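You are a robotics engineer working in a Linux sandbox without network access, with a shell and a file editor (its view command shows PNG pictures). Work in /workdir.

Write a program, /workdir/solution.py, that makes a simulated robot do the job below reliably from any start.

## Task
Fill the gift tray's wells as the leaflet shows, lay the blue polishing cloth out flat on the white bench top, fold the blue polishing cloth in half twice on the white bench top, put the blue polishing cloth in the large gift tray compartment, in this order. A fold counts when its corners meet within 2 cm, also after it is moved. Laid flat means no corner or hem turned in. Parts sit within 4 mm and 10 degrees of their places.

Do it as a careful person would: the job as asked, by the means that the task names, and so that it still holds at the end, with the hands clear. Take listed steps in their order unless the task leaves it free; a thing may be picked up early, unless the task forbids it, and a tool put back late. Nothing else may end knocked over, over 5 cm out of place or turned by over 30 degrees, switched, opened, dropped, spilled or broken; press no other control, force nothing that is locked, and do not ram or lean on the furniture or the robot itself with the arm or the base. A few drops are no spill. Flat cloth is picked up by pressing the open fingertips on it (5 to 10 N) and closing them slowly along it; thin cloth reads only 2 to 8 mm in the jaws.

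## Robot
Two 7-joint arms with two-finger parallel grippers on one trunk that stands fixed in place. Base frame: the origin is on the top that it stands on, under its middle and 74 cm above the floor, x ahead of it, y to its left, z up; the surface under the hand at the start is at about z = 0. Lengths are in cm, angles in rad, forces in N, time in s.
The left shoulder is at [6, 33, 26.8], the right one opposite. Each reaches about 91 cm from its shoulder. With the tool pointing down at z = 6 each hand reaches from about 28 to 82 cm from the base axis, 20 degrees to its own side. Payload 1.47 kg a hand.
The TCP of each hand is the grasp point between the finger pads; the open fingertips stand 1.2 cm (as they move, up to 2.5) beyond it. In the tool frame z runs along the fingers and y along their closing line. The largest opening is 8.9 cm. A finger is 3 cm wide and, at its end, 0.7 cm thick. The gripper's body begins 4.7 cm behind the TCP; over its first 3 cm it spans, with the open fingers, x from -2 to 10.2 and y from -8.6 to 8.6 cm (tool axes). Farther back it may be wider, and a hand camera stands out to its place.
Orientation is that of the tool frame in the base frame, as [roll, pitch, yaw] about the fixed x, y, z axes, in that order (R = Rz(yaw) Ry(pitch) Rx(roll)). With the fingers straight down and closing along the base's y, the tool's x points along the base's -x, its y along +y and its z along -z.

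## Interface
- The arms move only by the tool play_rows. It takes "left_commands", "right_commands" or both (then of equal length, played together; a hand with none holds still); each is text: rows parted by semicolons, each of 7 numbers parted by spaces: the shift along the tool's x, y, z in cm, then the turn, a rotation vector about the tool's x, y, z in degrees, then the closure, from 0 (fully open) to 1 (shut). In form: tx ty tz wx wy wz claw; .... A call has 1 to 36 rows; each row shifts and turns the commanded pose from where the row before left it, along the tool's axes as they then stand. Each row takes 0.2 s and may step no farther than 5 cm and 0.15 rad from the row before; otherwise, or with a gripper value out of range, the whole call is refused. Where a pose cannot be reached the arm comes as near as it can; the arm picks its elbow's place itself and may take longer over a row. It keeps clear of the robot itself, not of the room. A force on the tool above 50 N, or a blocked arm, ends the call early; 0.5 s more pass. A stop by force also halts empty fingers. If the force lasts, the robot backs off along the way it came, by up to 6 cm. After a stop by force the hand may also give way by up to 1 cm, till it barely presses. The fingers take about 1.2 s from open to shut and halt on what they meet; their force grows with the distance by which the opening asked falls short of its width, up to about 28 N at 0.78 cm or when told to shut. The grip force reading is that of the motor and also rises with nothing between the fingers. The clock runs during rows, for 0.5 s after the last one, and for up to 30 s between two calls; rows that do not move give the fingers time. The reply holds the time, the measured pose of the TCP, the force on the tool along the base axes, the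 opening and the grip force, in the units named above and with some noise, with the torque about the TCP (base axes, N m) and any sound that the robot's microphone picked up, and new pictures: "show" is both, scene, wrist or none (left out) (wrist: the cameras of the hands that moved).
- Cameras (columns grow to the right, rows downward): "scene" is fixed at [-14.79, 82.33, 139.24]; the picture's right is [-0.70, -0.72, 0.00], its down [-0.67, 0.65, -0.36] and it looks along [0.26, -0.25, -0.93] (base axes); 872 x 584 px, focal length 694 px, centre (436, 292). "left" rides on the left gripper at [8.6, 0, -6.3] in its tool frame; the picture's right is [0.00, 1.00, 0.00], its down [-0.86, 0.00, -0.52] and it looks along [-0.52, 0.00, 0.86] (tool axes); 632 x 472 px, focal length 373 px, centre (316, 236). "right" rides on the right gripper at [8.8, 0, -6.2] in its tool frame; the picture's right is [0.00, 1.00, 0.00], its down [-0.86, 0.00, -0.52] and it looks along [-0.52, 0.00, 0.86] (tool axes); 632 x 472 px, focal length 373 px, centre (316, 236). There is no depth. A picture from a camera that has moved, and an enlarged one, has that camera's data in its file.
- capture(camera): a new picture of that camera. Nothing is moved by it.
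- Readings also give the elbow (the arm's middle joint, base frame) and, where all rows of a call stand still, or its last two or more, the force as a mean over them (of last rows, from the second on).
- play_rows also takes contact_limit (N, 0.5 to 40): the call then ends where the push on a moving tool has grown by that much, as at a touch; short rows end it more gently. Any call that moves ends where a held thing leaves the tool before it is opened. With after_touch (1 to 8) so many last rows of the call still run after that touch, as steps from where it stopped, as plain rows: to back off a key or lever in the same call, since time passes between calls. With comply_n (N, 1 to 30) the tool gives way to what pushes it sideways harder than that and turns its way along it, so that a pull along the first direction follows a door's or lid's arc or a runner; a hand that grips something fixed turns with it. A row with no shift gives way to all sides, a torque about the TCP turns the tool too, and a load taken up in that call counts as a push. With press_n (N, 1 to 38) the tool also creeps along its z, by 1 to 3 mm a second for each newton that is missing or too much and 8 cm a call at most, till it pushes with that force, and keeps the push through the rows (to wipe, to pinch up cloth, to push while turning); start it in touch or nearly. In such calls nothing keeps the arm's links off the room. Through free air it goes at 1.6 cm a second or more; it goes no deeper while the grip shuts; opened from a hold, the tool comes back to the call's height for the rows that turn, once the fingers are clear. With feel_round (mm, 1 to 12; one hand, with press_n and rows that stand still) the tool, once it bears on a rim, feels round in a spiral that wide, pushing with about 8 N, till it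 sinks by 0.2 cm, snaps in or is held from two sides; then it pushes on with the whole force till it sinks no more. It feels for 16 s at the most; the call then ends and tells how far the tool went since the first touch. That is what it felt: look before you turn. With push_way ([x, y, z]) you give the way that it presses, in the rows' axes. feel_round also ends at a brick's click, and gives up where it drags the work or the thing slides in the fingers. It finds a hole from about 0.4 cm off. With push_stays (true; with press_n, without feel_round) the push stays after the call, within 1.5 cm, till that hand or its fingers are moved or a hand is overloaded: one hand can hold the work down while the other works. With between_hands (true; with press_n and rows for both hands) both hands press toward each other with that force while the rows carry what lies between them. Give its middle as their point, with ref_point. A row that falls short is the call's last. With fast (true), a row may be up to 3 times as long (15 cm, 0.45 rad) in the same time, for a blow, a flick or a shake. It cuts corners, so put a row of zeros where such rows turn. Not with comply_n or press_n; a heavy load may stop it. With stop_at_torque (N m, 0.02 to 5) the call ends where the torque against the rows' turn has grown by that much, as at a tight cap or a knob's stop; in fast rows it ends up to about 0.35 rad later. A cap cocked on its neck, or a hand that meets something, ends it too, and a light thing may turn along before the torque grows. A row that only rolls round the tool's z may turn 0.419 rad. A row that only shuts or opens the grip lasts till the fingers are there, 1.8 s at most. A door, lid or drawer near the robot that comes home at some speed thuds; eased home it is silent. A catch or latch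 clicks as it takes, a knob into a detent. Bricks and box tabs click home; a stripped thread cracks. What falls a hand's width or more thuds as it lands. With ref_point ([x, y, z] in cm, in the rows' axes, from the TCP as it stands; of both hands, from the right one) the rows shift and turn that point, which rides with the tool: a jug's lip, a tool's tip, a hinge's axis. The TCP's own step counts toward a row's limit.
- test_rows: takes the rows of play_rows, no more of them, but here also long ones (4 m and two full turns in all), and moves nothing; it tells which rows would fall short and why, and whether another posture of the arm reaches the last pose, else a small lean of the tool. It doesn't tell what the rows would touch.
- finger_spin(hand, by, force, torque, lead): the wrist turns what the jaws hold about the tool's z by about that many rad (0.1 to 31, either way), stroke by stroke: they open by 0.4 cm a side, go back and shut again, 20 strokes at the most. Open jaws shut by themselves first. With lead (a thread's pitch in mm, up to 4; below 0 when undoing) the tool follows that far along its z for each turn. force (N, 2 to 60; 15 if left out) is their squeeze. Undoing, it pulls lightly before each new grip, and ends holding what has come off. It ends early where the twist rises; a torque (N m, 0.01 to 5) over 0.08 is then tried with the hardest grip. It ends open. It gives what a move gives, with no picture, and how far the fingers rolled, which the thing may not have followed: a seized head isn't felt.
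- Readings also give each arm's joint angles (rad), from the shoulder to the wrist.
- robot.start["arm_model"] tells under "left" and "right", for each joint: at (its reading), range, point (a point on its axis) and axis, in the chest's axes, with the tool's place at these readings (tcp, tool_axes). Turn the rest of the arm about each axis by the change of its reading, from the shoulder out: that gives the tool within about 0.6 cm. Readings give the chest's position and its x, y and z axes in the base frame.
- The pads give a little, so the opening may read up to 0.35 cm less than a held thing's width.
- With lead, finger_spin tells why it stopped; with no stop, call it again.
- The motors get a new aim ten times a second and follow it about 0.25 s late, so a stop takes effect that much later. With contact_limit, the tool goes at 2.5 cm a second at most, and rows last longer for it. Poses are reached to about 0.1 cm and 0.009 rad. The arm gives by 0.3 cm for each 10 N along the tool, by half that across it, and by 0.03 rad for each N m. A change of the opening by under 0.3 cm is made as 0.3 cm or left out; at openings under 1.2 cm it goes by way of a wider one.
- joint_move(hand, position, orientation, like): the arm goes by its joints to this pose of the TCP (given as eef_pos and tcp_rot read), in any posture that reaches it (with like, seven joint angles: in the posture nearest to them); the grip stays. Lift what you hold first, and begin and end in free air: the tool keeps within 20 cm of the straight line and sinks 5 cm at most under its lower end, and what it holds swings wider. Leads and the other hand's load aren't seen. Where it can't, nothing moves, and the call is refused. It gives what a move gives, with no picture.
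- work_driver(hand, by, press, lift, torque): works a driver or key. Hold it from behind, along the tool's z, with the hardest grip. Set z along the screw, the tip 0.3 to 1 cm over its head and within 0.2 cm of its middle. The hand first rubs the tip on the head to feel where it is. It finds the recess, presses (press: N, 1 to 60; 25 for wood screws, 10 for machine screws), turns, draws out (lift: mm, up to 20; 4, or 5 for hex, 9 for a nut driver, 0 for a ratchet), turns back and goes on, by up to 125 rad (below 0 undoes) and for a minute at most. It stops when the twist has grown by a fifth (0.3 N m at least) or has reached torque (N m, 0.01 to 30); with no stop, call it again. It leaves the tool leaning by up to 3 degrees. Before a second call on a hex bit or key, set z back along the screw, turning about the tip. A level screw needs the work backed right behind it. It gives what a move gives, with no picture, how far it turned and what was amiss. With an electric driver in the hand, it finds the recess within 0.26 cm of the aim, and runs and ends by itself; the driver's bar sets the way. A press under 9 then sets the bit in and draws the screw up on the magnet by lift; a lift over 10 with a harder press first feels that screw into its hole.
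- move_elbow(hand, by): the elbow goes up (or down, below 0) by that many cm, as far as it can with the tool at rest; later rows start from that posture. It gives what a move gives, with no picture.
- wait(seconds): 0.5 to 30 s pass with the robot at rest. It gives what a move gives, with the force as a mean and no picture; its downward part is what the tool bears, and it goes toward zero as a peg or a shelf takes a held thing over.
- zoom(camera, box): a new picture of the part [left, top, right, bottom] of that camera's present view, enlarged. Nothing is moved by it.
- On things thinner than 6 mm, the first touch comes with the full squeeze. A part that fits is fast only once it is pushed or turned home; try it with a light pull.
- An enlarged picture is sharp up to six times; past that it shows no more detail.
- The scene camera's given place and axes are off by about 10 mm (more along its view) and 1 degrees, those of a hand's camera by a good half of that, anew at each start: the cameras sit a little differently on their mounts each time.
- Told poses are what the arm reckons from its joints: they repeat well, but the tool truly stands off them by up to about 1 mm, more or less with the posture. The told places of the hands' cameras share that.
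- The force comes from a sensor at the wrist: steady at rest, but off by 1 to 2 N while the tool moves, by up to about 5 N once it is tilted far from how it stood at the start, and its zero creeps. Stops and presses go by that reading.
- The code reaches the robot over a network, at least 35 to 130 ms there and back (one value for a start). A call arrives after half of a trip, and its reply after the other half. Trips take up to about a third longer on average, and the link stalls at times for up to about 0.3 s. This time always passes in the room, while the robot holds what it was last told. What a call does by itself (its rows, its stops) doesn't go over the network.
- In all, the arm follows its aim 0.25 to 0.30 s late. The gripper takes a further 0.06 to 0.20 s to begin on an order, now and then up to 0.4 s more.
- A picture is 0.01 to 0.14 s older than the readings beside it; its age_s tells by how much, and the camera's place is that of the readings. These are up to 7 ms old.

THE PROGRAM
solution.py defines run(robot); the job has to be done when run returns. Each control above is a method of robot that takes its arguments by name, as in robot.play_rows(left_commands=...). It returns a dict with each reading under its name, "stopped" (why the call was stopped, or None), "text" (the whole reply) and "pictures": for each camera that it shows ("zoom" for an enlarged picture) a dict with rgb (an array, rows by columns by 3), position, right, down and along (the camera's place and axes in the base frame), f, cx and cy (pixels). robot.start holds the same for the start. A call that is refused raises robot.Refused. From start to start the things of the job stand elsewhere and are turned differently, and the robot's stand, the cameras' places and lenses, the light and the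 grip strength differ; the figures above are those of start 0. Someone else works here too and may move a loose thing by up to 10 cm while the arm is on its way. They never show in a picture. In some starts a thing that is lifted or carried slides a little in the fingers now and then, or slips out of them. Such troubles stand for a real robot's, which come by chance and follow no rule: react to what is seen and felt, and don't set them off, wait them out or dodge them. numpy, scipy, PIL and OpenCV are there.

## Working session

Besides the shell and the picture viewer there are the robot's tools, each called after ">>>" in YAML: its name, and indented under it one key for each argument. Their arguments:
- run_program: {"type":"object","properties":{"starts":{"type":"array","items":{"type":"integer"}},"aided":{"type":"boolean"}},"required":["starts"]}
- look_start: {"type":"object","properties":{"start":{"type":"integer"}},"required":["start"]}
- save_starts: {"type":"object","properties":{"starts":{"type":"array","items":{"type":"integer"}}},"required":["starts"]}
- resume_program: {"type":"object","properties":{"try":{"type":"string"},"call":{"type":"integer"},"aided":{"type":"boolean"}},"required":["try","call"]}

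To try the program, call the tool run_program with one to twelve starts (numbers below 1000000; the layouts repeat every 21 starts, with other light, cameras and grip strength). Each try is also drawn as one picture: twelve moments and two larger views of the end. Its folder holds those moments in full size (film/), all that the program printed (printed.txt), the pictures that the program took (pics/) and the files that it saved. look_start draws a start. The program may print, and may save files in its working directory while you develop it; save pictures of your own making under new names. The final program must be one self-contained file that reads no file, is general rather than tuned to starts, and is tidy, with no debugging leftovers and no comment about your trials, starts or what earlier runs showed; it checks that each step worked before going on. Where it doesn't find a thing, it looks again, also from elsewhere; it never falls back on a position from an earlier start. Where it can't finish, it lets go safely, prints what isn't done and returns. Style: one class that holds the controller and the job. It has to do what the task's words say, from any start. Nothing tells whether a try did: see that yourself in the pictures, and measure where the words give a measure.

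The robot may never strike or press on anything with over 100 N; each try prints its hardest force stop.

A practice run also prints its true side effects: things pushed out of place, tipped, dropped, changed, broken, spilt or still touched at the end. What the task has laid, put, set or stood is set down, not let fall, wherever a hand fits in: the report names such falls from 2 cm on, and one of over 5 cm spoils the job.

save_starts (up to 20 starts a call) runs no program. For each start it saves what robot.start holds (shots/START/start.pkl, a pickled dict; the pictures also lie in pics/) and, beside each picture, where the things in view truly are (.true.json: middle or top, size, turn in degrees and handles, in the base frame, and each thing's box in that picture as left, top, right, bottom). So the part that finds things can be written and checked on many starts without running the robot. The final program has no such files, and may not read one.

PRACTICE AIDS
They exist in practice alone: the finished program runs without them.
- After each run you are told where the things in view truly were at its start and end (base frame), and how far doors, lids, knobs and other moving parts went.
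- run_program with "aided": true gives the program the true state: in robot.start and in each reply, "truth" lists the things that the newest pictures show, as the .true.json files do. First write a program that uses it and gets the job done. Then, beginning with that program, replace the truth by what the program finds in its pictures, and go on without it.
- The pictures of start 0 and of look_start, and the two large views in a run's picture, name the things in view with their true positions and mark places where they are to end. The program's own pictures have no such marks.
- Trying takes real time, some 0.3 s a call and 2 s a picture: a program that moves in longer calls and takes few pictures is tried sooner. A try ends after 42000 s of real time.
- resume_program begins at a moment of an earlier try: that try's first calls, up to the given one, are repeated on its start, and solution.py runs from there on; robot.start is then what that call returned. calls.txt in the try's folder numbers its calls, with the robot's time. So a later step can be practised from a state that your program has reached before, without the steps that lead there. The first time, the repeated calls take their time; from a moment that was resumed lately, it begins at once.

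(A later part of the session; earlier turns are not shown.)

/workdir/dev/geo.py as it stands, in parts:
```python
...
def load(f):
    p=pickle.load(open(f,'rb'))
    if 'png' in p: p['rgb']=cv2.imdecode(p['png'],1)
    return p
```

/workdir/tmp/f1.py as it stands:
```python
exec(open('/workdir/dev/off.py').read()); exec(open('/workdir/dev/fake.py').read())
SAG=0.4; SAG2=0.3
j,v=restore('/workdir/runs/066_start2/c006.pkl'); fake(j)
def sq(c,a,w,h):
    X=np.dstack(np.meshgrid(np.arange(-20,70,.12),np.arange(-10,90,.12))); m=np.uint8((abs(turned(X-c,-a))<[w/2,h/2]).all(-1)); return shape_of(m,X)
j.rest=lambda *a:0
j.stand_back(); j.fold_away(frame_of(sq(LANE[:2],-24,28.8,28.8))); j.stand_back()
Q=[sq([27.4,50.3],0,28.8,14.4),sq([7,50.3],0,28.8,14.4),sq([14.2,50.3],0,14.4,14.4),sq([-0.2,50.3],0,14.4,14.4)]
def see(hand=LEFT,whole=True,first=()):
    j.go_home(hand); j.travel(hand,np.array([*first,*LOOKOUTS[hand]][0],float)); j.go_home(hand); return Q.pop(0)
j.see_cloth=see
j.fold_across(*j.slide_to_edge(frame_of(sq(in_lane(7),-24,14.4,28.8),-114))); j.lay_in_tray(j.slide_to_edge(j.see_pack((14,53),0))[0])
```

View /workdir/tmp/a.png

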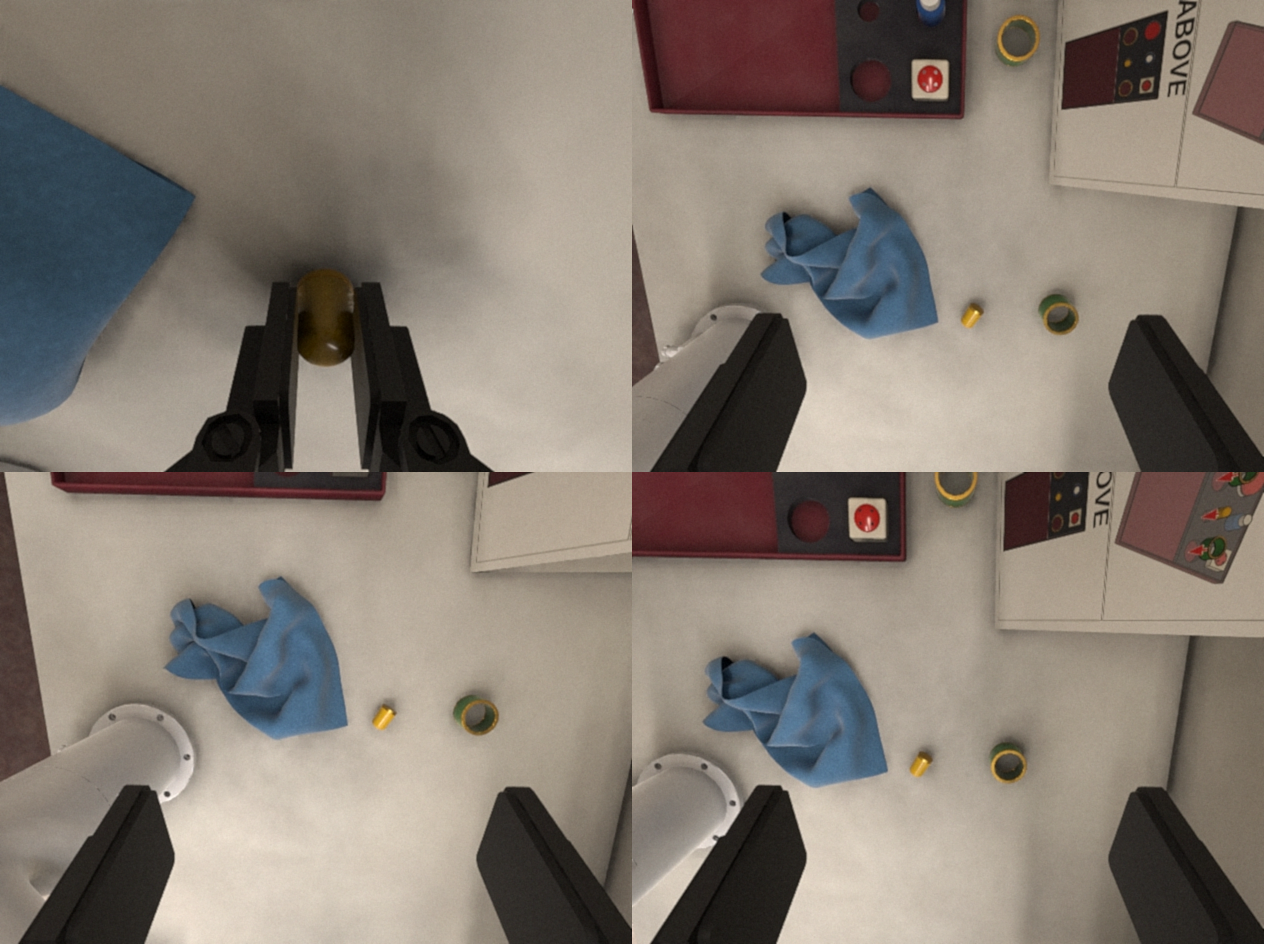

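```bash
cd /workdir && cat dev/f1.py; for r in 100 101 102 103 104; do echo == $r; python3 dev/f1.py $r'_*'; done; cat dev/mc.py; wc -l tmp/fv.txt
```

```text
import glob,re,sys,json,numpy as np
np.set_printoptions(precision=1, suppress=True, linewidth=200)
# fold 1: pinch offsets from the true mid line, widths, hang heights, result
for f in sorted(glob.glob(f'/workdir/runs/{sys.argv[1]}/log.txt')):
    L=open(f).read().split('\n'); 
    for i in [i for i,l in enumerate(L) if l.startswith('SHORT')]:
        order=[int(x) for x in re.findall(r'c(\d)',L[i])]; sh=[float(x) for x in re.findall(r'c\d (\S+)',L[i])]
        cl=lambda l:np.array(json.loads(l[6:].split(' open')[0]))[order]
        C=cl(L[i-1])[:,:2]; m=C.mean(0); C=C+(C-m)/np.linalg.norm(C-m,axis=1)[:,None]*np.array(sh)[:,None]
        out=[]; 
        P=[l for l in L[i:] if re.search(r'fold_lengthwise>pinch [lr]',l)][:2]
        for l,(a,b) in zip(P,[(0,3),(1,2)]):
            p=np.array([float(x) for x in re.search(r' [lr] \[([^\]]*)\]',l)[1].split()]); u=(C[a]-C[b]); n=np.linalg.norm(u); u/=n
            out.append('%5.2f w%s len%.1f'%((p[:2]-(C[a]+C[b])/2)@u,l.split('w=')[1].split(',')[0],n))
        S=[cl(l) for l in L[i:] if l.startswith('CLOTH')][:3]
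        a=np.radians(-24); R=np.array([[np.cos(a),-np.sin(a)],[np.sin(a),np.cos(a)]])
        E=S[-1]; print(f.split('start')[-1][:-8],*out,'| N-F left',(E[3]-E[0])[:2]@R,'right',(E[2]-E[1])[:2]@R,'short',sh)
== 100
63 -0.03 w0.24 len29.5 -0.16 w0.2 len28.4 | N-F left [-0.1 -0.5] right [-0.3 -0.9] short [0.4, 0.3, 0.1, 0.1]
64  0.10 w0.19 len29.0  0.08 w0.26 len29.0 | N-F left [0.2 0.5] right [-0.8 -0. ] short [0.3, -0.1, 0.5, -0.0]
65  0.10 w0.24 len29.0 -0.02 w0.2 len28.4 | N-F left [-0.7  0.1] right [-2.2  0.9] short [0.5, -0.1, 1.1, 0.2]
66 -0.03 w0.2 len29.7  0.06 w0.2 len28.8 | N-F left [ 0.3 -0.3] right [-0.7 -1. ] short [0.3, -0.1, 0.2, 0.6]
67  0.07 w0.44 len29.4 -0.32 w0.25 len27.7 | N-F left [-3.6  2.8] right [1.  2.2] short [0.5, 0.5, 1.4, 0.6]
68  0.01 w0.23 len28.9  0.03 w0.28 len28.8 | N-F left [-0.9  0.3] right [-0.8 -0. ] short [0.3, -0.2, 0.3, 0.4]
69 -0.06 w0.24 len29.0  0.06 w0.24 len28.1 | N-F left [ 0.  -0.3] right [-0.7 -0.7] short [0.7, 0.0, -0.0, 0.4]
70 -0.08 w0.32 len29.4  0.11 w0.32 len28.0 | N-F left [-0.6 -0.4] right [-0.3 -1.6] short [0.7, 0.4, 0.7, 1.0]
71  0.31 w0.2 len29.0 -0.12 w0.2 len28.9 | N-F left [-0.5  1.1] right [0.4 0.5] short [0.4, 0.5, -0.0, 0.8]
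72  0.33 w0.27 len29.3 -0.64 w0.32 len30.2 | N-F left [-1.2 -1.2] right [ 0.1 -5.6] short [0.5, 2.4, 0.1, 0.4]
73 -0.03 w0.18 len29.0 -0.20 w0.18 len28.6 | N-F left [0.1 1.3] right [-0.6  2. ] short [0.9, 0.5, 1.1, 0.8]
74  0.03 w0.29 len29.1 -0.01 w0.29 len29.5 | N-F left [-0.4  0.2] right [ 0.1 -0.4] short [-0.0, 0.9, -0.1, 0.2]
== 101
63 | N-F left [-28.2   0.7] right [-27.7  -1. ] short [0.4, 1.7, 0.1, 0.5]
63 | N-F left [-28.4   1.1] right [-28.   -0.4] short [0.3, 1.3, 0.6, 1.5]
63 | N-F left [-28.4   1.3] right [-28.   -0.2] short [0.3, 0.8, 0.7, 1.3]
63 | N-F left [-28.7   1.5] right [-28.2   0.1] short [0.3, 0.6, 0.7, 0.8]
63 | N-F left [-28.6   1.7] right [-28.1   0.2] short [0.3, 0.6, 0.6, 0.7]
63 | N-F left [-28.6   1.7] right [-28.1   0.2] short [0.2, 0.6, 0.6, 0.7]
== 102
0 | N-F left [-25.1  -2.1] right [-25.5  -1.6] short [0.2, 1.3, 5.0, 2.0]
0 | N-F left [25.1  2.1] right [25.5  1.6] short [1.6, -1.5, 1.4, 0.9]
0 | N-F left [-25.1  -2.1] right [-25.5  -1.8] short [0.2, 0.5, 0.7, 1.7]
10 | N-F left [-24.4  -0.2] right [-26.1   2.5] short [0.7, -0.1, -0.3, 6.5]
10 | N-F left [-26.3   1.2] right [-27.5  -0.9] short [0.8, 0.8, 0.4, 0.2]
10 | N-F left [-23.8   0.1] right [-25.5   3.7] short [1.2, 0.0, 3.6, 3.4]
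10 | N-F left [-25.7   0.5] right [-23.4  -4.6] short [1.0, 1.3, 0.2, 0.4]
10 | N-F left [25.7 -0.5] right [23.4  4.6] short [1.3, 0.1, 5.1, 3.6]
10 | N-F left [-23.3  -0.5] right [-22.6  -5.3] short [3.3, 3.0, 0.4, 0.2]
11 | N-F left [-24.6  -5. ] right [-22.4  -2.8] short [0.7, 9.2, 1.2, 2.7]
11 | N-F left [-22.    3.7] right [-21.1   3.6] short [2.8, 2.4, 2.0, 3.4]
11 | N-F left [-22.6  -6.3] right [-22.5  -4.6] short [0.0, 1.0, 1.3, 4.7]
11 | N-F left [22.6  6.3] right [22.5  4.6] short [5.3, 1.4, 3.3, 4.0]
11 | N-F left [-24.   -6.2] right [-24.5  -3.5] short [0.2, 3.0, 0.3, 5.9]
12 | N-F left [-28.    0.2] right [-26.9  -0.9] short [-0.1, 2.1, -0.0, 1.1]
12 | N-F left [-28.8   3. ] right [-27.6   3.3] short [0.3, 0.2, 1.8, -0.1]
12 | N-F left [-28.   -0.6] right [-27.3  -1.8] short [-0.1, 2.0, 0.6, 0.3]
12 | N-F left [28.   0.6] right [27.3  1.8] short [0.3, -0.4, 1.8, -0.1]
12 | N-F left [-28.4  -0.9] right [-27.9  -1.3] short [0.1, 2.2, -0.0, 0.4]
14 | N-F left [-23.5  -1.4] right [-26.6   0.8] short [1.3, 0.7, 0.7, 4.5]
14 | N-F left [-23.3  -1.4] right [-27.1   1.1] short [1.8, 0.1, 0.2, 3.5]
16 | N-F left [-27.5   2.2] right [-27.3   2. ] short [0.8, 1.8, -0.1, 0.9]
16 | N-F left [-27.6  -1. ] right [-27.7  -1.2] short [0.4, 1.0, 0.3, 2.4]
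16 | N-F left [-24.9  -3. ] right [-27.5  -4.9] short [1.2, 0.5, 1.1, -0.1]
16 | N-F left [-27.6  -0.7] right [-28.1  -1. ] short [0.3, 0.8, 0.5, 1.1]
16 | N-F left [27.6  0.7] right [28.1  1. ] short [0.6, 0.6, 1.2, -0.1]
16 | N-F left [-27.7  -0.8] right [-28.2  -1. ] short [0.1, 1.1, 0.1, 1.1]
17 | N-F left [-21.1   3.9] right [-24.2  -4.2] short [-0.7, 2.7, 1.0, 5.3]
17 | N-F left [-16.9   2.1] right [-23.9   5.8] short [1.8, 0.3, 2.7, 3.1]
17 | N-F left [25.2  6.3] right [20.7  4.9] short [9.3, 0.9, 5.0, 5.6]
17 | N-F left [-25.1  -6.3] right [-20.6  -5.3] short [0.0, 3.9, 1.4, 3.4]
3 | N-F left [-27.1  -0.3] right [-26.1  -0.9] short [0.2, 0.1, 0.5, 0.3]
3 | N-F left [-27.2   2.8] right [-25.9   1.8] short [0.7, 0.2, 1.5, 2.9]
3 | N-F left [-28.2  -0.4] right [-26.7  -1.4] short [0.4, 2.3, 0.3, 0.2]
3 | N-F left [28.2  0.4] right [26.7  1.4] short [0.7, -0.1, 0.8, 0.0]
3 | N-F left [-28.4  -0.4] right [-28.3  -0.8] short [0.3, 1.6, -0.1, 0.1]
4 | N-F left [-24.4   2.5] right [-24.4  -1.5] short [0.0, 0.4, 2.4, 2.3]
4 | N-F left [24.4 -2.5] right [24.4  1.5] short [2.8, 0.3, 0.6, 0.6]
4 | N-F left [-24.7   2.2] right [-24.4  -1.7] short [3.1, 1.0, 1.6, 5.4]
5 | N-F left [-27.1  -4.7] right [-28.2  -2.6] short [0.1, 1.3, -0.8, 4.1]
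5 | N-F left [-24.2   3.5] right [-26.6   3.3] short [5.8, -0.5, 2.9, 3.1]
5 | N-F left [-27.7  -4. ] right [-25.7  -2.1] short [0.0, 0.8, 0.1, 3.1]
5 | N-F left [27.7  4. ] right [25.7  2.1] short [2.3, 1.3, 1.4, 2.8]
5 | N-F left [-27.6  -4. ] right [-25.7  -1.8] short [-0.3, 1.0, 0.6, 2.6]
6 | N-F left [-27.1  -3.4] right [-28.7  -4.4] short [0.4, 0.1, -0.1, 0.9]
6 | N-F left [-27.7   3.7] right [-28.7   4. ] short [0.8, 0.0, 0.1, 0.4]
6 | N-F left [-23.8  -3.7] right [-25.   -2.6] short [0.7, 0.2, -0.1, 1.5]
6 | N-F left [23.8  3.7] right [25.   2.6] short [1.1, -0.2, 0.3, 0.6]
6 | N-F left [-24.4  -4.3] right [-24.9  -2.8] short [-0.1, 0.7, 1.1, 4.6]
== 103
== 104
import numpy as np,re
from scipy.optimize import minimize
D=[];P=[]
for l in open('tmp/fv.txt'):
    x=[float(t) for t in re.findall(r'-?\d+\.\d',l)]
    if len(x)==24 and np.abs(x).max()<2.05: D.append(np.array(x).reshape(2,3,4)); P.append(l.split()[1])
D=np.array(D);P=np.array(P)
def G(D,p):
    E=D.copy(); E[:,:,1]+=p[0]/2*np.array([1,-1,-1,1])+p[3]/2*np.array([-1,-1,1,1]); E[:,:,0]+=p[1]/2*np.array([1,-1,1,-1])+p[2]/2*np.array([-1,-1,1,1])
    return np.linalg.norm(E[...,None]-E[...,None,:],axis=2).max((2,3))
R=np.random.default_rng(0).normal(0,0.15,(200,4))
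for name,S in (('all',D),('hshs',D[P=='hshs']),('shsh',D[P=='shsh'])):
    r=minimize(lambda p:np.mean([G(S,p+e)**3 for e in R]),np.zeros(4),method='Powell')
    print(name,len(S),r.x.round(2),G(S,np.zeros(4)).mean(0).round(2),G(S,r.x).mean(0).round(2),G(S,r.x).max(1).round(1))
17 tmp/fv.txtTraceback (most recent call last):
  File "/workdir/dev/f1.py", line 17, in <module>
    E=S[-1]; print(f.split('start')[-1][:-8],*out,'| N-F left',(E[3]-E[0])[:2]@R,'right',(E[2]-E[1])[:2]@R,'short',sh)
      ~^^^^
IndexError: list index out of range
Traceback (most recent call last):
  File "/workdir/dev/f1.py", line 17, in <module>
    E=S[-1]; print(f.split('start')[-1][:-8],*out,'| N-F left',(E[3]-E[0])[:2]@R,'right',(E[2]-E[1])[:2]@R,'short',sh)
      ~^^^^
IndexError: list index out of range
Traceback (most recent call last):
  File "/workdir/dev/f1.py", line 17, in <module>
    E=S[-1]; print(f.split('start')[-1][:-8],*out,'| N-F left',(E[3]-E[0])[:2]@R,'right',(E[2]-E[1])[:2]@R,'short',sh)
      ~^^^^
IndexError: list index out of range
```

```bash
cd /workdir && cat > dev/f2.py <<'E'
import glob,re,sys,json,numpy as np
np.set_printoptions(precision=1, suppress=True, linewidth=200)
rows=[]
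for f in sorted(sum([glob.glob(f'/workdir/runs/{a}/log.txt') for a in sys.argv[1:]],[])):
    L=open(f).read().split('\n'); 
    for i in [i for i,l in enumerate(L) if l.startswith('SHORT')]:
        order=[int(x) for x in re.findall(r'c(\d)',L[i])]; sh=[float(x) for x in re.findall(r'c\d (\S+)',L[i])]
        cl=lambda l:np.array(json.loads(l[6:].split(' open')[0]))[order]
        C0=cl(L[i-1])[:,:2]; m=C0.mean(0); C=C0+(C0-m)/np.linalg.norm(C0-m,axis=1)[:,None]*np.array(sh)[:,None]
        P=[l for l in L[i:] if re.search(r'fold_lengthwise>pinch [lr]',l)][:2]
        if len(P)<2: continue
        p=np.array([[float(x) for x in re.search(r' [lr] \[([^\]]*)\]',l)[1].split()] for l in P])[:,:2]
        v=(p[0]-p[1]); ap=np.linalg.norm(v); v/=ap; u=np.array([v[1],-v[0]]); h=np.degrees(np.arctan2(u[1],u[0]))
        a=np.radians(-24); R=np.array([[np.cos(a),-np.sin(a)],[np.sin(a),np.cos(a)]])
        S=[cl(l) for l in L[i:] if l.startswith('CLOTH')][:3]
        if len(S)<3: continue
        E=S[-1]; H=S[0]
        lat=lambda C,v:np.array([(C[3]-C[0])[:2]@v,(C[2]-C[1])[:2]@v])
        print(f.split('runs/')[-1][:-8].ljust(12),''.join('hs'[i%2] for i in order),'h%5.1f'%(h+24),'mid',(p.mean(0)-[34.7,25])@R,'ap %.1f'%ap,'flat',lat(C,v),'tips',lat(C0,v),'lifted',lat(H,R[:,1]),'res',lat(E,R[:,1]),'along',lat(E,R[:,0]))
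E
python3 dev/f2.py '09[4-9]_*' '100_*' '105_*'
```

```text
095_start29  hshs h  1.7 mid [-0.  -0.3] ap 22.9 flat [-0.5 -0.3] tips [-0.7 -0.1] lifted [-0.2 -0.9] res [ 0.  -1.9] along [-0.2  0.4]
096_start51  shsh h -4.0 mid [2.6 1.1] ap 22.8 flat [0.9 0.1] tips [0.9 0.4] lifted [0.6 0.5] res [1.2 0.7] along [-0.5  0. ]
096_start55  shsh h  7.4 mid [ 1.9 -0. ] ap 22.9 flat [2.  0.4] tips [0.8 2. ] lifted [-2.3  0.3] res [-2.8  1.2] along [-0.7 -5.8]
096_start56  hshs h  1.9 mid [-0.4 -0.6] ap 22.8 flat [-0.3  0.2] tips [-0.8 -0.4] lifted [-0.1 -0.3] res [-0.  -0.7] along [-0.5 -0.4]
096_start59  hshs h  3.1 mid [-0. -1.] ap 22.9 flat [-0.5 -0.6] tips [-0.8 -0.8] lifted [-0.6 -0.5] res [-0.7 -1. ] along [-1.6 -0.7]
096_start61  shsh h  4.1 mid [ 0.  -0.9] ap 22.7 flat [0.9 0.7] tips [0.7 0.9] lifted [0.6 0.9] res [1.2 1.2] along [-0.8  0.1]
100_start63  hshs h -1.7 mid [-0.8  0.9] ap 22.9 flat [-0.7 -1.2] tips [-0.5 -1.3] lifted [-0.7 -0.6] res [-0.5 -0.9] along [-0.1 -0.3]
100_start64  shsh h -3.4 mid [1.1 2.8] ap 22.9 flat [ 0.2 -0.3] tips [0.4 0.1] lifted [0.5 0.1] res [ 0.5 -0. ] along [ 0.2 -0.8]
100_start65  shsh h -1.0 mid [-0.1  0.3] ap 22.8 flat [-0.6 -0.1] tips [-0.4  0.7] lifted [-0.8  0.6] res [0.1 0.9] along [-0.7 -2.2]
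100_start66  hshs h  3.0 mid [ 2. -3.] ap 22.8 flat [-0.6 -1.2] tips [-0.8 -1. ] lifted [-0.6 -0.4] res [-0.3 -1. ] along [ 0.3 -0.7]
100_start67  shsh h  1.9 mid [0.4 1.3] ap 22.9 flat [1.9 0.8] tips [1.8 1.5] lifted [2.2 1.8] res [2.8 2.2] along [-3.6  1. ]
100_start68  shsh h -3.2 mid [1.8 3.7] ap 22.8 flat [0.8 0.3] tips [0.7 0.6] lifted [-0.2  0.2] res [ 0.3 -0. ] along [-0.9 -0.8]
100_start69  hshs h -3.1 mid [0.  0.8] ap 22.9 flat [-0.8 -0.6] tips [-0.5 -0.6] lifted [-0.2 -0.3] res [-0.3 -0.7] along [ 0.  -0.7]
100_start70  hshs h  5.8 mid [ 2.1 -4. ] ap 22.8 flat [ 0.2 -1.4] tips [-0.  -1.2] lifted [ 0.2 -0.9] res [-0.4 -1.6] along [-0.6 -0.3]
100_start71  shsh h  2.2 mid [-0.1 -0.1] ap 22.9 flat [ 1.  -0.6] tips [ 0.7 -1. ] lifted [ 0.7 -0.3] res [1.1 0.5] along [-0.5  0.4]
100_start72  hshs h -0.5 mid [ 2.5 -1.6] ap 22.9 flat [-1.3 -0. ] tips [-1.2 -1.5] lifted [-1.6 -0.8] res [-1.2 -5.6] along [-1.2  0.1]
100_start73  shsh h  6.2 mid [ 0.7 -0.3] ap 22.9 flat [1.8 0.8] tips [1.8 1.2] lifted [0.7 0.8] res [1.3 2. ] along [ 0.1 -0.6]
100_start74  hshs h  1.6 mid [-0.8 -0.4] ap 22.8 flat [0.8 0.6] tips [ 0.7 -0.1] lifted [0.1 0.4] res [ 0.2 -0.4] along [-0.4  0.1]
105_start75  hshs h -0.6 mid [-0.6  0.3] ap 22.8 flat [0.4 0.5] tips [0.1 0.2] lifted [-0.2  0.3] res [0.5 0.2] along [-1.4 -0.1]
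105_start76  shsh h -1.6 mid [2.5 0.6] ap 22.9 flat [1.7 1. ] tips [1.7 0.8] lifted [1.5 0.9] res [1.6 0.8] along [-0.6 -0.5]
105_start79  shsh h -0.7 mid [-1.   1.2] ap 22.9 flat [0.4 0.5] tips [0.3 0.2] lifted [-0.1  0.3] res [0.5 1.4] along [-0.8 -0.1]
105_start80  shsh h -0.9 mid [-0.7  0.4] ap 22.9 flat [-1.2  0. ] tips [-2.1  0.2] lifted [0.5 0.1] res [1.  0.4] along [-0.8 -1.4]
105_start81  shsh h  0.4 mid [-1.3  0.3] ap 22.9 flat [ 0.7 -1. ] tips [ 1.1 -2. ] lifted [ 0.8 -0.8] res [ 1.4 -0.3] along [-0.4  0.3]
105_start82  shsh h -1.5 mid [0.5 1. ] ap 22.8 flat [1.  0.3] tips [0.8 0.2] lifted [0.7 0.3] res [1.5 0.8] along [-1.4 -0. ]
105_start84  shsh h -0.9 mid [0.7 0.5] ap 22.8 flat [1.2 0.3] tips [1.1 0.6] lifted [0.7 0.6] res [1.1 1. ] along [-0.5 -0.1]
105_start85  shsh h -3.0 mid [-1.6  0.8] ap 22.9 flat [1.5 0.7] tips [1.6 0.7] lifted [1.7 1.1] res [1.5 1.2] along [-0.6  0.2]
105_start86  shsh h  6.2 mid [ 2.8 -1.1] ap 22.8 flat [1.1 1. ] tips [0.7 1.1] lifted [0.8 0.8] res [0.5 1.6] along [-0.9  0.3]
```

```bash
cd /workdir && cat > dev/mc2.py <<'E'
import numpy as np,re,subprocess,sys
from scipy.optimize import minimize
np.set_printoptions(precision=2, suppress=True, linewidth=200)
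D=[];P=[];S=[];N=[]
for r in sys.argv[1:]:
    f2={l.split()[0].split('start')[1]:np.mean([float(x) for x in re.search(r'flat \[([^\]]*)',l)[1].split()]) for l in subprocess.getoutput(f"python3 dev/f2.py '{r}_*'").split('\n') if 'flat' in l}
    for l in subprocess.getoutput(f"python3 dev/fv.py '{r}_*'").split('\n'):
        x=[float(t) for t in re.findall(r'-?\d+\.\d',l)]
        if len(x)==24 and np.abs(x).max()<2.05 and l.split()[0] in f2: D.append(np.array(x).reshape(2,3,4)); P.append(l.split()[1]); S.append(f2[l.split()[0]]); N.append(int(r))
D=np.array(D);P=np.array(P);S=np.array(S);N=np.array(N)
D[N<105,:,0]+=0.35/2*np.array([1,1,-1,-1]); D[N<105,:,1]+=0.17*np.array([1,-1,-1,1])
for n in('hshs','shsh'): print(n,(P==n).sum(),'s',S[P==n].mean(),'\n',D[P==n].mean(0).reshape(2,12),'\n',D[P==n].std(0).reshape(2,12),'\n stow sd',np.diff(D[P==n],axis=1).std(0).ravel())
def G(D,S,p):
    E=D.copy(); E[:,:,1]+=p[0]/2*np.array([1,-1,-1,1])+p[3]/2*np.array([-1,-1,1,1]); E[:,:,0]+=p[2]/2*np.array([-1,-1,1,1])
    k=(p[1]*S+p[4])[:,None,None]/2*np.array([1,-1,1,-1]); E[:,:,0]+=k; E[:,:,1]-=k
    return np.linalg.norm(E[...,None]-E[...,None,:],axis=2).max((2,3))
R=np.random.default_rng(0).normal(0,0.15,(100,5))
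for name,m in (('all',P==P),('hshs',P=='hshs'),('shsh',P=='shsh')):
    r=minimize(lambda p:np.mean([G(D[m],S[m],p+e)**4 for e in R]),np.zeros(5),method='Powell')
    print(name,m.sum(),r.x.round(2),G(D[m],S[m],np.zeros(5)).mean(0),G(D[m],S[m],r.x).mean(0),'\n',G(D[m],S[m],np.zeros(5)).max(1).round(1),'\n',G(D[m],S[m],r.x).max(1).round(1))
E
python3 dev/mc2.py 095 096 100 105
```

```text
hshs 9 s -0.3333333333333333 
 [[ 0.44 -0.03  0.27 -0.62 -0.15 -0.01 -0.02  0.12  0.21  0.27  0.48  0.92]
 [-0.22  0.01  0.4  -0.16  0.31 -0.01 -0.12 -0.18  0.71  0.86  0.97  1.39]] 
 [[0.29 0.26 0.28 0.37 0.15 0.26 0.22 0.3  0.21 0.23 0.34 0.36]
 [0.3  0.37 0.32 0.23 0.61 0.3  0.35 0.46 0.21 0.28 0.35 0.31]] 
 stow sd [0.32 0.33 0.29 0.34 0.58 0.27 0.23 0.31 0.   0.14 0.24 0.17]
shsh 14 s 0.4821428571428571 
 [[-0.35  0.22 -0.05  0.18 -0.15 -0.07  0.3  -0.08  0.18  0.26  0.78  1.03]
 [-0.74  0.45  0.36 -0.07 -0.01  0.08 -0.07 -0.01  0.64  0.71  1.21  1.44]] 
 [[0.36 0.24 0.31 0.32 0.37 0.25 0.27 0.36 0.14 0.19 0.25 0.29]
 [0.47 0.35 0.31 0.32 0.42 0.33 0.3  0.26 0.09 0.16 0.3  0.3 ]] 
 stow sd [0.35 0.28 0.24 0.23 0.22 0.15 0.21 0.26 0.1  0.12 0.17 0.16]
all 23 [ 0.05  0.38 -0.14 -0.04 -0.05] [1.45 1.69] [1.38 1.65] 
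 [2.5 1.5 1.  1.5 2.1 1.7 2.4 2.3 1.7 1.9 1.9 1.9 1.9 1.3 1.5 1.3 1.6 1.1 2.1 1.8 1.5 2.6 1.8] 
 [2.3 1.4 1.1 1.4 1.9 1.6 2.3 2.1 2.  1.6 2.2 1.9 2.  1.1 1.4 1.4 1.7 1.  2.2 1.5 1.4 2.1 1.7]
hshs 9 [-0.14  0.45  0.15  0.23 -0.08] [1.54 1.61] [1.3  1.54] 
 [2.5 1.  1.5 2.1 2.3 1.9 1.9 1.3 1.5] 
 [2.4 1.  1.5 1.9 1.8 1.4 2.1 1.1 1.3]
shsh 14 [ 0.14  0.16 -0.3  -0.15  0.13] [1.4  1.74] [1.31 1.69] 
 [1.5 1.7 2.4 1.7 1.9 1.9 1.3 1.6 1.1 2.1 1.8 1.5 2.6 1.8] 
 [1.3 1.7 2.  2.1 2.  1.7 1.4 1.8 1.2 1.9 1.3 1.4 2.2 1.7]
```

```bash
cd /workdir && ls dev; grep -l "lay_in_tray\|COMPARTMENT" dev/e*.py; for f in $(grep -l "lay_in_tray" dev/e*.py | tail -6); do echo "=== $f"; cut -c1-220 $f | head -40; done
```

```text
ba.py
base.py
bs.py
bw.py
cc.py
cf.py
chk.py
ck.py
cp.py
cr.py
crop.py
cs.py
cv.py
cw.py
cx.py
dbg.py
e1.py
e10.py
e11.py
e12.py
e13.py
e14.py
e15.py
e16.py
e17.py
e18.py
e19.py
e2.py
e20.py
e21.py
e22.py
e23.py
e24.py
e25.py
e26.py
e27.py
e28.py
e29.py
e3.py
e30.py
e31.py
e32.py
e33.py
e34.py
e35.py
e36.py
e37.py
e38.py
e39.py
e4.py
e40.py
e41.py
e42.py
e43.py
e44.py
e45.py
e46.py
e47.py
e48.py
e5.py
e6.py
e7.py
e8.py
e9.py
ed.py
f1.py
f2.py
fake.py
fg.py
fp.py
fq.py
fs.py
fv.py
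geo.py
hz.py
ir.py
mc.py
mc2.py
o.py
off.py
ps.py
pv.py
raw.py
rb.py
reg.py
rs.py
sh.py
sk.py
sl.py
slips.py
st.py
state.py
su.py
tp.py
uc.py
dev/e29.py
dev/e32.py
dev/e38.py
dev/e39.py
dev/e42.py
=== dev/e29.py
SPREAD_ROUNDS = 9
@guarded
def run(robot):
    s, j = begin(robot); j.clutter = {}
    trace('pick_up', 'insert', 'stretch', 'pinch'); watch('fold', 'take_by_back', 'lay_in_tray')
    j.find_bearings(); j.fill_wells(); j.go_home(LEFT); j.clutter.pop('cloth')
    LOG('FILLED', j.filled)
    j.fold_away(j.spread_cloth()); j.fold_across(); j.take_by_back(j.slide_to_edge()); j.lay_in_tray()
    j.see_pack(j.on_tray(COMPARTMENT), j.tray[2])
=== dev/e32.py
@guarded
def run(robot):
    s, j = resume(robot); trace('hang', 'bite'); LOG('FILLED'); watch('fold', 'take_by_back', 'lay_in_tray')
    j.fold_away(j.spread_cloth()); j.fold_across(); j.take_by_back(j.slide_to_edge()); j.lay_in_tray()
    j.see_pack(j.on_tray(COMPARTMENT), j.tray[2])
=== dev/e38.py
SAG=0.4; SAG2=0.3
@guarded
def run(robot):
    s, j = resume(robot); trace('hang', 'bite'); LOG('FILLED'); watch('fold_away>steer', 'fold_across', 'lay_in_tray')
    j.stand_back(); j.fold_away(frame_of(j.see_cloth())); j.stand_back()
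    near, far = j.slide_to_edge(frame_of(j.see_cloth(), LANE[2]-90)); j.fold_across(near, far)
    j.lay_in_tray(j.slide_to_edge(j.see_pack(far+[-7,3], 0))[0])
    j.see_pack(j.on_tray(COMPARTMENT), j.tray[2])
=== dev/e39.py
_fw = GiftPacker.fill_wells
GiftPacker.fill_wells = lambda j: (_fw(j), LOG('FILLED', j.filled))
_fl = GiftPacker.fold_lengthwise
GiftPacker.fold_lengthwise = lambda j, f: (short(j, f), _fl(j, f))
@guarded
def run(robot):
    s, j = begin(robot); j.clutter = {}
    trace('hang', 'bite'); watch('fold_lengthwise>steer', 'fold_across>slip_off', 'fold_across>steer', 'lay_in_tray>move')
    j.work(); print('DONE')
=== dev/e42.py
SPREAD_ROUNDS=2
_fl = GiftPacker.fold_lengthwise
GiftPacker.fold_lengthwise = lambda j, f: (short(j, f), _fl(j, f))
@guarded
def run(robot):
    s, j = resume(robot); watch('fold_lengthwise>steer', 'fold_across>slip_off', 'fold_across>steer', 'lay_in_tray>move')
    j.pack_cloth(); print('DONE')
```

```bash
cd /workdir && cat > dev/sw.py <<'E'
import glob,re,sys,json,numpy as np,pickle
# stage by stage offsets (bottom..top) from fold 2 on
for f in sorted(sum([glob.glob(f'/workdir/runs/{a}/log.txt') for a in sys.argv[1:]],[])):
    L=open(f).read().split('\n'); who=''; rec=[]; order=None
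    for l in L:
        if l.startswith('#'): who=l
        if l.startswith('SHORT'): order=[int(x) for x in re.findall(r'c(\d)',l)]; order=[order[i] for i in (2,1,0,3)]; rec=[]
        if l.startswith('CLOTH') and order and (rec or 'fold_across' in who):
            rec.append((who.split()[-1],np.array(json.loads(l[6:].split(' open')[0]))[order]))
    if not rec: continue
    tr=pickle.load(open(sorted(glob.glob(f[:-7]+'c*.pkl'))[-1],'rb'))['job']['tray']
    print(f.split('runs/')[-1][:-8],''.join('hs'[i%2] for i in order)); last=None
    for k,C in rec:
        a=np.radians(tr[2]) if C[0,1]>62 else 0; d=(C[:,:2]-C[:,:2].mean(0))@np.array([[np.cos(a),-np.sin(a)],[np.sin(a),np.cos(a)]])
        s='u '+' '.join('%4.1f'%x for x in d[:,0])+' v '+' '.join('%4.1f'%x for x in d[:,1])+' z '+' '.join('%.1f'%x for x in C[:,2])
        if last is None or abs(np.c_[d,C[:,2]]-last).max()>0.15: print('  ',s,k.replace('see_cloth>look_from>look','')[-34:])
        last=np.c_[d,C[:,2]]
E
python3 dev/sw.py '105_*'
```

```text
105_start75 hshs
   u  0.1  0.2 -0.1 -0.3 v  0.0  0.0  0.3 -0.3 z 0.1 0.7 1.7 2.7 work>pack_cloth>fold_across>steer
   u  0.1  0.3 -0.1 -0.3 v -0.1 -0.1  0.3 -0.0 z 0.1 0.1 1.1 1.1 rk>pack_cloth>fold_across>slip_off
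   u  0.1  0.4 -0.1 -0.4 v -0.1 -0.0  0.3 -0.0 z 0.1 0.1 0.8 0.8 work>pack_cloth>see_folded>
   u -1.4 -0.0  0.6  0.8 v -0.1  0.0  0.2 -0.2 z 6.8 6.1 6.5 6.8 work>pack_cloth>lay_in_tray>move
   u -1.4  0.0  0.5  0.8 v -0.0  0.0  0.1 -0.2 z 6.9 6.3 6.6 7.0 work>pack_cloth>lay_in_tray>move
   u -0.7  0.6  0.0  0.0 v  0.4 -0.4  0.2 -0.3 z 0.6 0.6 1.4 1.5 work>pack_cloth>lay_in_tray>move
   u -0.7  0.6  0.1  0.0 v  0.4 -0.4  0.2 -0.3 z 0.6 0.6 1.2 1.3 pack_cloth>lay_in_tray>pat>move
105_start76 shsh
   u  0.3  0.8 -0.4 -0.7 v  0.1  0.3  0.1 -0.6 z 0.8 1.1 2.2 3.8 work>pack_cloth>fold_across>steer
   u  0.0  0.4 -0.4  0.0 v  0.0  0.2  0.2 -0.4 z 0.7 1.0 1.8 2.2 rk>pack_cloth>fold_across>slip_off
   u -0.1  0.3 -0.2 -0.1 v -0.1  0.1  0.3 -0.4 z 0.5 0.7 1.2 1.4 work>pack_cloth>see_folded>
   u -1.2 -0.8 -0.3  2.2 v -0.3  0.0  0.3  0.1 z 6.9 6.1 6.7 6.6 work>pack_cloth>lay_in_tray>move
   u -1.2 -0.6 -0.3  2.1 v -0.2  0.1  0.3 -0.1 z 6.7 5.9 6.5 6.6 work>pack_cloth>lay_in_tray>move
   u -0.5 -0.0  0.2  0.4 v  0.3  0.5 -0.2 -0.6 z 0.8 1.0 2.2 2.1 work>pack_cloth>lay_in_tray>move
   u -0.2  0.3  0.2 -0.3 v  0.2  0.4 -0.2 -0.4 z 0.8 1.0 2.2 1.8 pack_cloth>lay_in_tray>pat>move
   u -0.2  0.2  0.3 -0.3 v  0.2  0.4 -0.2 -0.4 z 0.8 1.1 1.9 1.7 pack_cloth>lay_in_tray>pat>move
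105_start79 shsh
   u -0.1  0.5  0.1 -0.6 v  0.4  0.4 -0.1 -0.8 z 0.7 1.1 1.6 3.3 work>pack_cloth>fold_across>steer
   u -0.5  0.3  0.1  0.0 v  0.2  0.4  0.1 -0.6 z 0.5 0.7 1.1 1.7 rk>pack_cloth>fold_across>slip_off
   u -0.5  0.2  0.2  0.0 v  0.1  0.2  0.1 -0.5 z 0.4 0.5 1.0 1.3 work>pack_cloth>see_folded>
   u -1.2 -0.5 -0.1  1.8 v -0.4  0.3  0.2 -0.1 z 7.2 6.4 6.3 6.6 work>pack_cloth>lay_in_tray>move
   u -0.9  0.0  0.7  0.2 v  0.2  0.6 -0.3 -0.5 z 0.9 1.1 1.3 1.9 work>pack_cloth>lay_in_tray>move
   u -0.6  0.4  0.6 -0.5 v  0.1  0.5 -0.3 -0.4 z 0.9 1.1 1.4 1.9 pack_cloth>lay_in_tray>pat>move
105_start80 shsh
   u  0.0  0.3 -0.4  0.1 v -0.5  0.7  0.1 -0.1 z 1.2 1.1 1.9 2.7 work>pack_cloth>fold_across>steer
   u -0.0  0.3 -0.3  0.1 v -0.7  0.5  0.2  0.1 z 1.2 1.1 1.7 1.8 rk>pack_cloth>fold_across>slip_off
   u  0.1  0.0 -0.2 -0.1 v -0.3  0.4  0.1 -0.1 z 0.1 0.1 0.6 0.6 work>pack_cloth>see_folded>
   u  0.1  0.1 -0.2 -0.1 v -0.4  0.3  0.0  0.0 z 0.1 0.1 0.7 1.0 ck_cloth>slide_to_edge>see_folded>
   u -0.0 -0.9  0.4  0.5 v -0.7  0.2  0.2  0.3 z 6.4 6.1 6.3 6.5 work>pack_cloth>lay_in_tray>move
   u -0.4 -0.0  0.5 -0.1 v -0.0  0.6 -0.4 -0.2 z 0.7 0.7 1.0 1.0 work>pack_cloth>lay_in_tray>move
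105_start81 shsh
   u  0.2 -0.1 -0.1  0.1 v  0.3  0.0  0.0 -0.3 z 0.1 1.3 1.8 3.5 work>pack_cloth>fold_across>steer
   u -0.1 -0.4 -0.2  0.6 v  0.3  0.1 -0.1 -0.4 z 0.1 1.3 2.0 2.3 rk>pack_cloth>fold_across>slip_off
   u -0.3 -0.1 -0.2  0.6 v  0.2  0.2  0.1 -0.4 z 0.1 0.1 0.8 1.1 work>pack_cloth>see_folded>
   u -1.5 -0.8  0.1  2.2 v -0.1  0.2  0.1 -0.2 z 6.5 6.0 6.2 5.8 work>pack_cloth>lay_in_tray>move
   u -1.5 -0.8  0.1  2.1 v -0.3  0.2  0.1  0.0 z 6.8 6.3 6.5 6.0 work>pack_cloth>lay_in_tray>move
   u -1.4  0.5  0.1  0.8 v  0.6 -0.1 -0.2 -0.3 z 0.6 0.6 1.3 1.5 work>pack_cloth>lay_in_tray>move
   u -1.4  0.7  0.4  0.4 v  0.4 -0.1 -0.2 -0.1 z 0.6 0.6 1.2 1.8 pack_cloth>lay_in_tray>pat>move
   u -1.4  0.6  0.4  0.4 v  0.4 -0.0 -0.2 -0.1 z 0.6 0.6 1.2 1.5 pack_cloth>lay_in_tray>pat>move
105_start82 shsh
   u -0.5  0.2  0.0  0.3 v  0.1  0.2  0.4 -0.8 z 0.1 0.2 1.6 3.8 work>pack_cloth>fold_across>steer
   u -0.8 -0.1  0.0  0.9 v -0.0  0.1  0.5 -0.5 z 0.1 0.1 0.8 0.7 rk>pack_cloth>fold_across>slip_off
   u -0.8 -0.0  0.0  0.8 v  0.0  0.0  0.5 -0.6 z 0.1 0.1 0.8 0.7 ck_cloth>slide_to_edge>see_folded>
   u -1.8  0.0  0.4  1.3 v -0.4  0.0  0.4  0.0 z 7.2 6.2 6.3 6.3 work>pack_cloth>lay_in_tray>move
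   u -1.5  0.0  0.3  1.3 v -0.7  0.1  0.3  0.3 z 7.3 6.3 6.4 6.4 work>pack_cloth>lay_in_tray>move
   u -1.1  0.2  0.4  0.5 v -0.2  0.0  0.1 -0.0 z 0.6 0.6 1.2 1.2 work>pack_cloth>lay_in_tray>move
   u -0.9  0.4  0.2  0.4 v -0.2  0.0  0.2  0.0 z 0.6 0.6 1.3 1.4 pack_cloth>lay_in_tray>pat>move
   u -1.0  0.3  0.4  0.3 v -0.2 -0.0  0.2  0.1 z 0.6 0.6 1.1 1.2 pack_cloth>lay_in_tray>pat>move
105_start84 shsh
   u  0.0  0.4 -0.1 -0.3 v  0.0  0.2  0.0 -0.3 z 0.1 0.1 1.4 3.8 work>pack_cloth>fold_across>steer
   u -0.3  0.2 -0.2  0.3 v -0.2 -0.0  0.2  0.1 z 0.1 0.2 0.8 1.4 rk>pack_cloth>fold_across>slip_off
   u -0.4  0.1 -0.1  0.4 v -0.2 -0.1  0.4 -0.0 z 0.1 0.1 0.7 1.0 work>pack_cloth>see_folded>
   u -1.8 -0.4  0.3  1.9 v -0.5  0.2  0.1  0.2 z 6.9 6.0 6.0 5.9 work>pack_cloth>lay_in_tray>move
   u -1.8 -0.5  0.3  1.9 v -0.7  0.2  0.1  0.4 z 7.0 6.0 6.0 5.8 work>pack_cloth>lay_in_tray>move
   u -0.9 -0.1  0.4  0.6 v  0.3  0.2 -0.3 -0.2 z 0.6 0.6 1.1 1.3 work>pack_cloth>lay_in_tray>move
   u -0.7  0.1  0.5  0.1 v  0.3  0.2 -0.3 -0.1 z 0.6 0.6 1.2 1.5 pack_cloth>lay_in_tray>pat>move
   u -0.7  0.1  0.5  0.1 v  0.3  0.2 -0.3 -0.1 z 0.6 0.6 1.2 1.3 pack_cloth>lay_in_tray>pat>move
105_start85 shsh
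   u -0.5  0.4 -0.3  0.3 v  0.2 -0.1  0.2 -0.2 z 0.1 0.2 1.5 3.7 work>pack_cloth>fold_across>steer
   u -0.7  0.3 -0.4  0.7 v  0.0 -0.4  0.3 -0.1 z 0.1 0.1 0.6 1.7 rk>pack_cloth>fold_across>slip_off
   u -0.7  0.3 -0.4  0.8 v -0.1 -0.5  0.5  0.0 z 0.1 0.1 0.7 0.6 work>pack_cloth>see_folded>
   u -1.7 -0.5  0.1  2.1 v  0.4 -0.4 -0.2  0.2 z 7.6 5.7 6.1 6.0 work>pack_cloth>lay_in_tray>move
   u -1.9 -0.1  0.3  1.8 v  0.2 -0.4 -0.2  0.4 z 7.7 5.8 6.2 6.2 work>pack_cloth>lay_in_tray>move
   u -1.5  0.9  0.2  0.3 v  0.5 -0.5 -0.3  0.2 z 0.6 0.6 1.3 1.8 work>pack_cloth>lay_in_tray>move
   u -1.3  1.1  0.2 -0.1 v  0.4 -0.5 -0.3  0.3 z 0.6 0.6 1.3 1.6 pack_cloth>lay_in_tray>pat>move
   u -1.3  1.1  0.2 -0.1 v  0.4 -0.5 -0.2  0.3 z 0.6 0.6 1.3 1.3 pack_cloth>lay_in_tray>pat>move
105_start86 shsh
   u -0.0  0.7 -0.5 -0.1 v  0.5  0.5 -0.0 -0.8 z 0.1 0.6 1.4 2.3 work>pack_cloth>fold_across>steer
   u -0.2  0.7 -0.4  0.1 v  0.3  0.2  0.0 -0.7 z 0.1 0.5 1.1 0.8 rk>pack_cloth>fold_across>slip_off
   u -0.3  0.5 -0.4  0.2 v  0.3  0.2  0.1 -0.6 z 0.1 0.5 1.0 0.7 work>pack_cloth>see_folded>
   u -1.7 -0.7  0.2  2.1 v -0.1  0.3  0.0 -0.2 z 6.8 5.9 6.3 6.2 work>pack_cloth>lay_in_tray>move
   u -1.2  0.5  0.2  0.5 v  0.6  0.4 -0.3 -0.7 z 0.6 0.9 1.3 1.2 work>pack_cloth>lay_in_tray>move
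   u -1.0  0.7  0.1  0.3 v  0.5  0.3 -0.3 -0.6 z 0.6 0.9 1.5 1.4 pack_cloth>lay_in_tray>pat>move
   u -1.1  0.6  0.4  0.1 v  0.4  0.3 -0.3 -0.3 z 0.6 0.8 1.2 1.2 pack_cloth>lay_in_tray>pat>move
```

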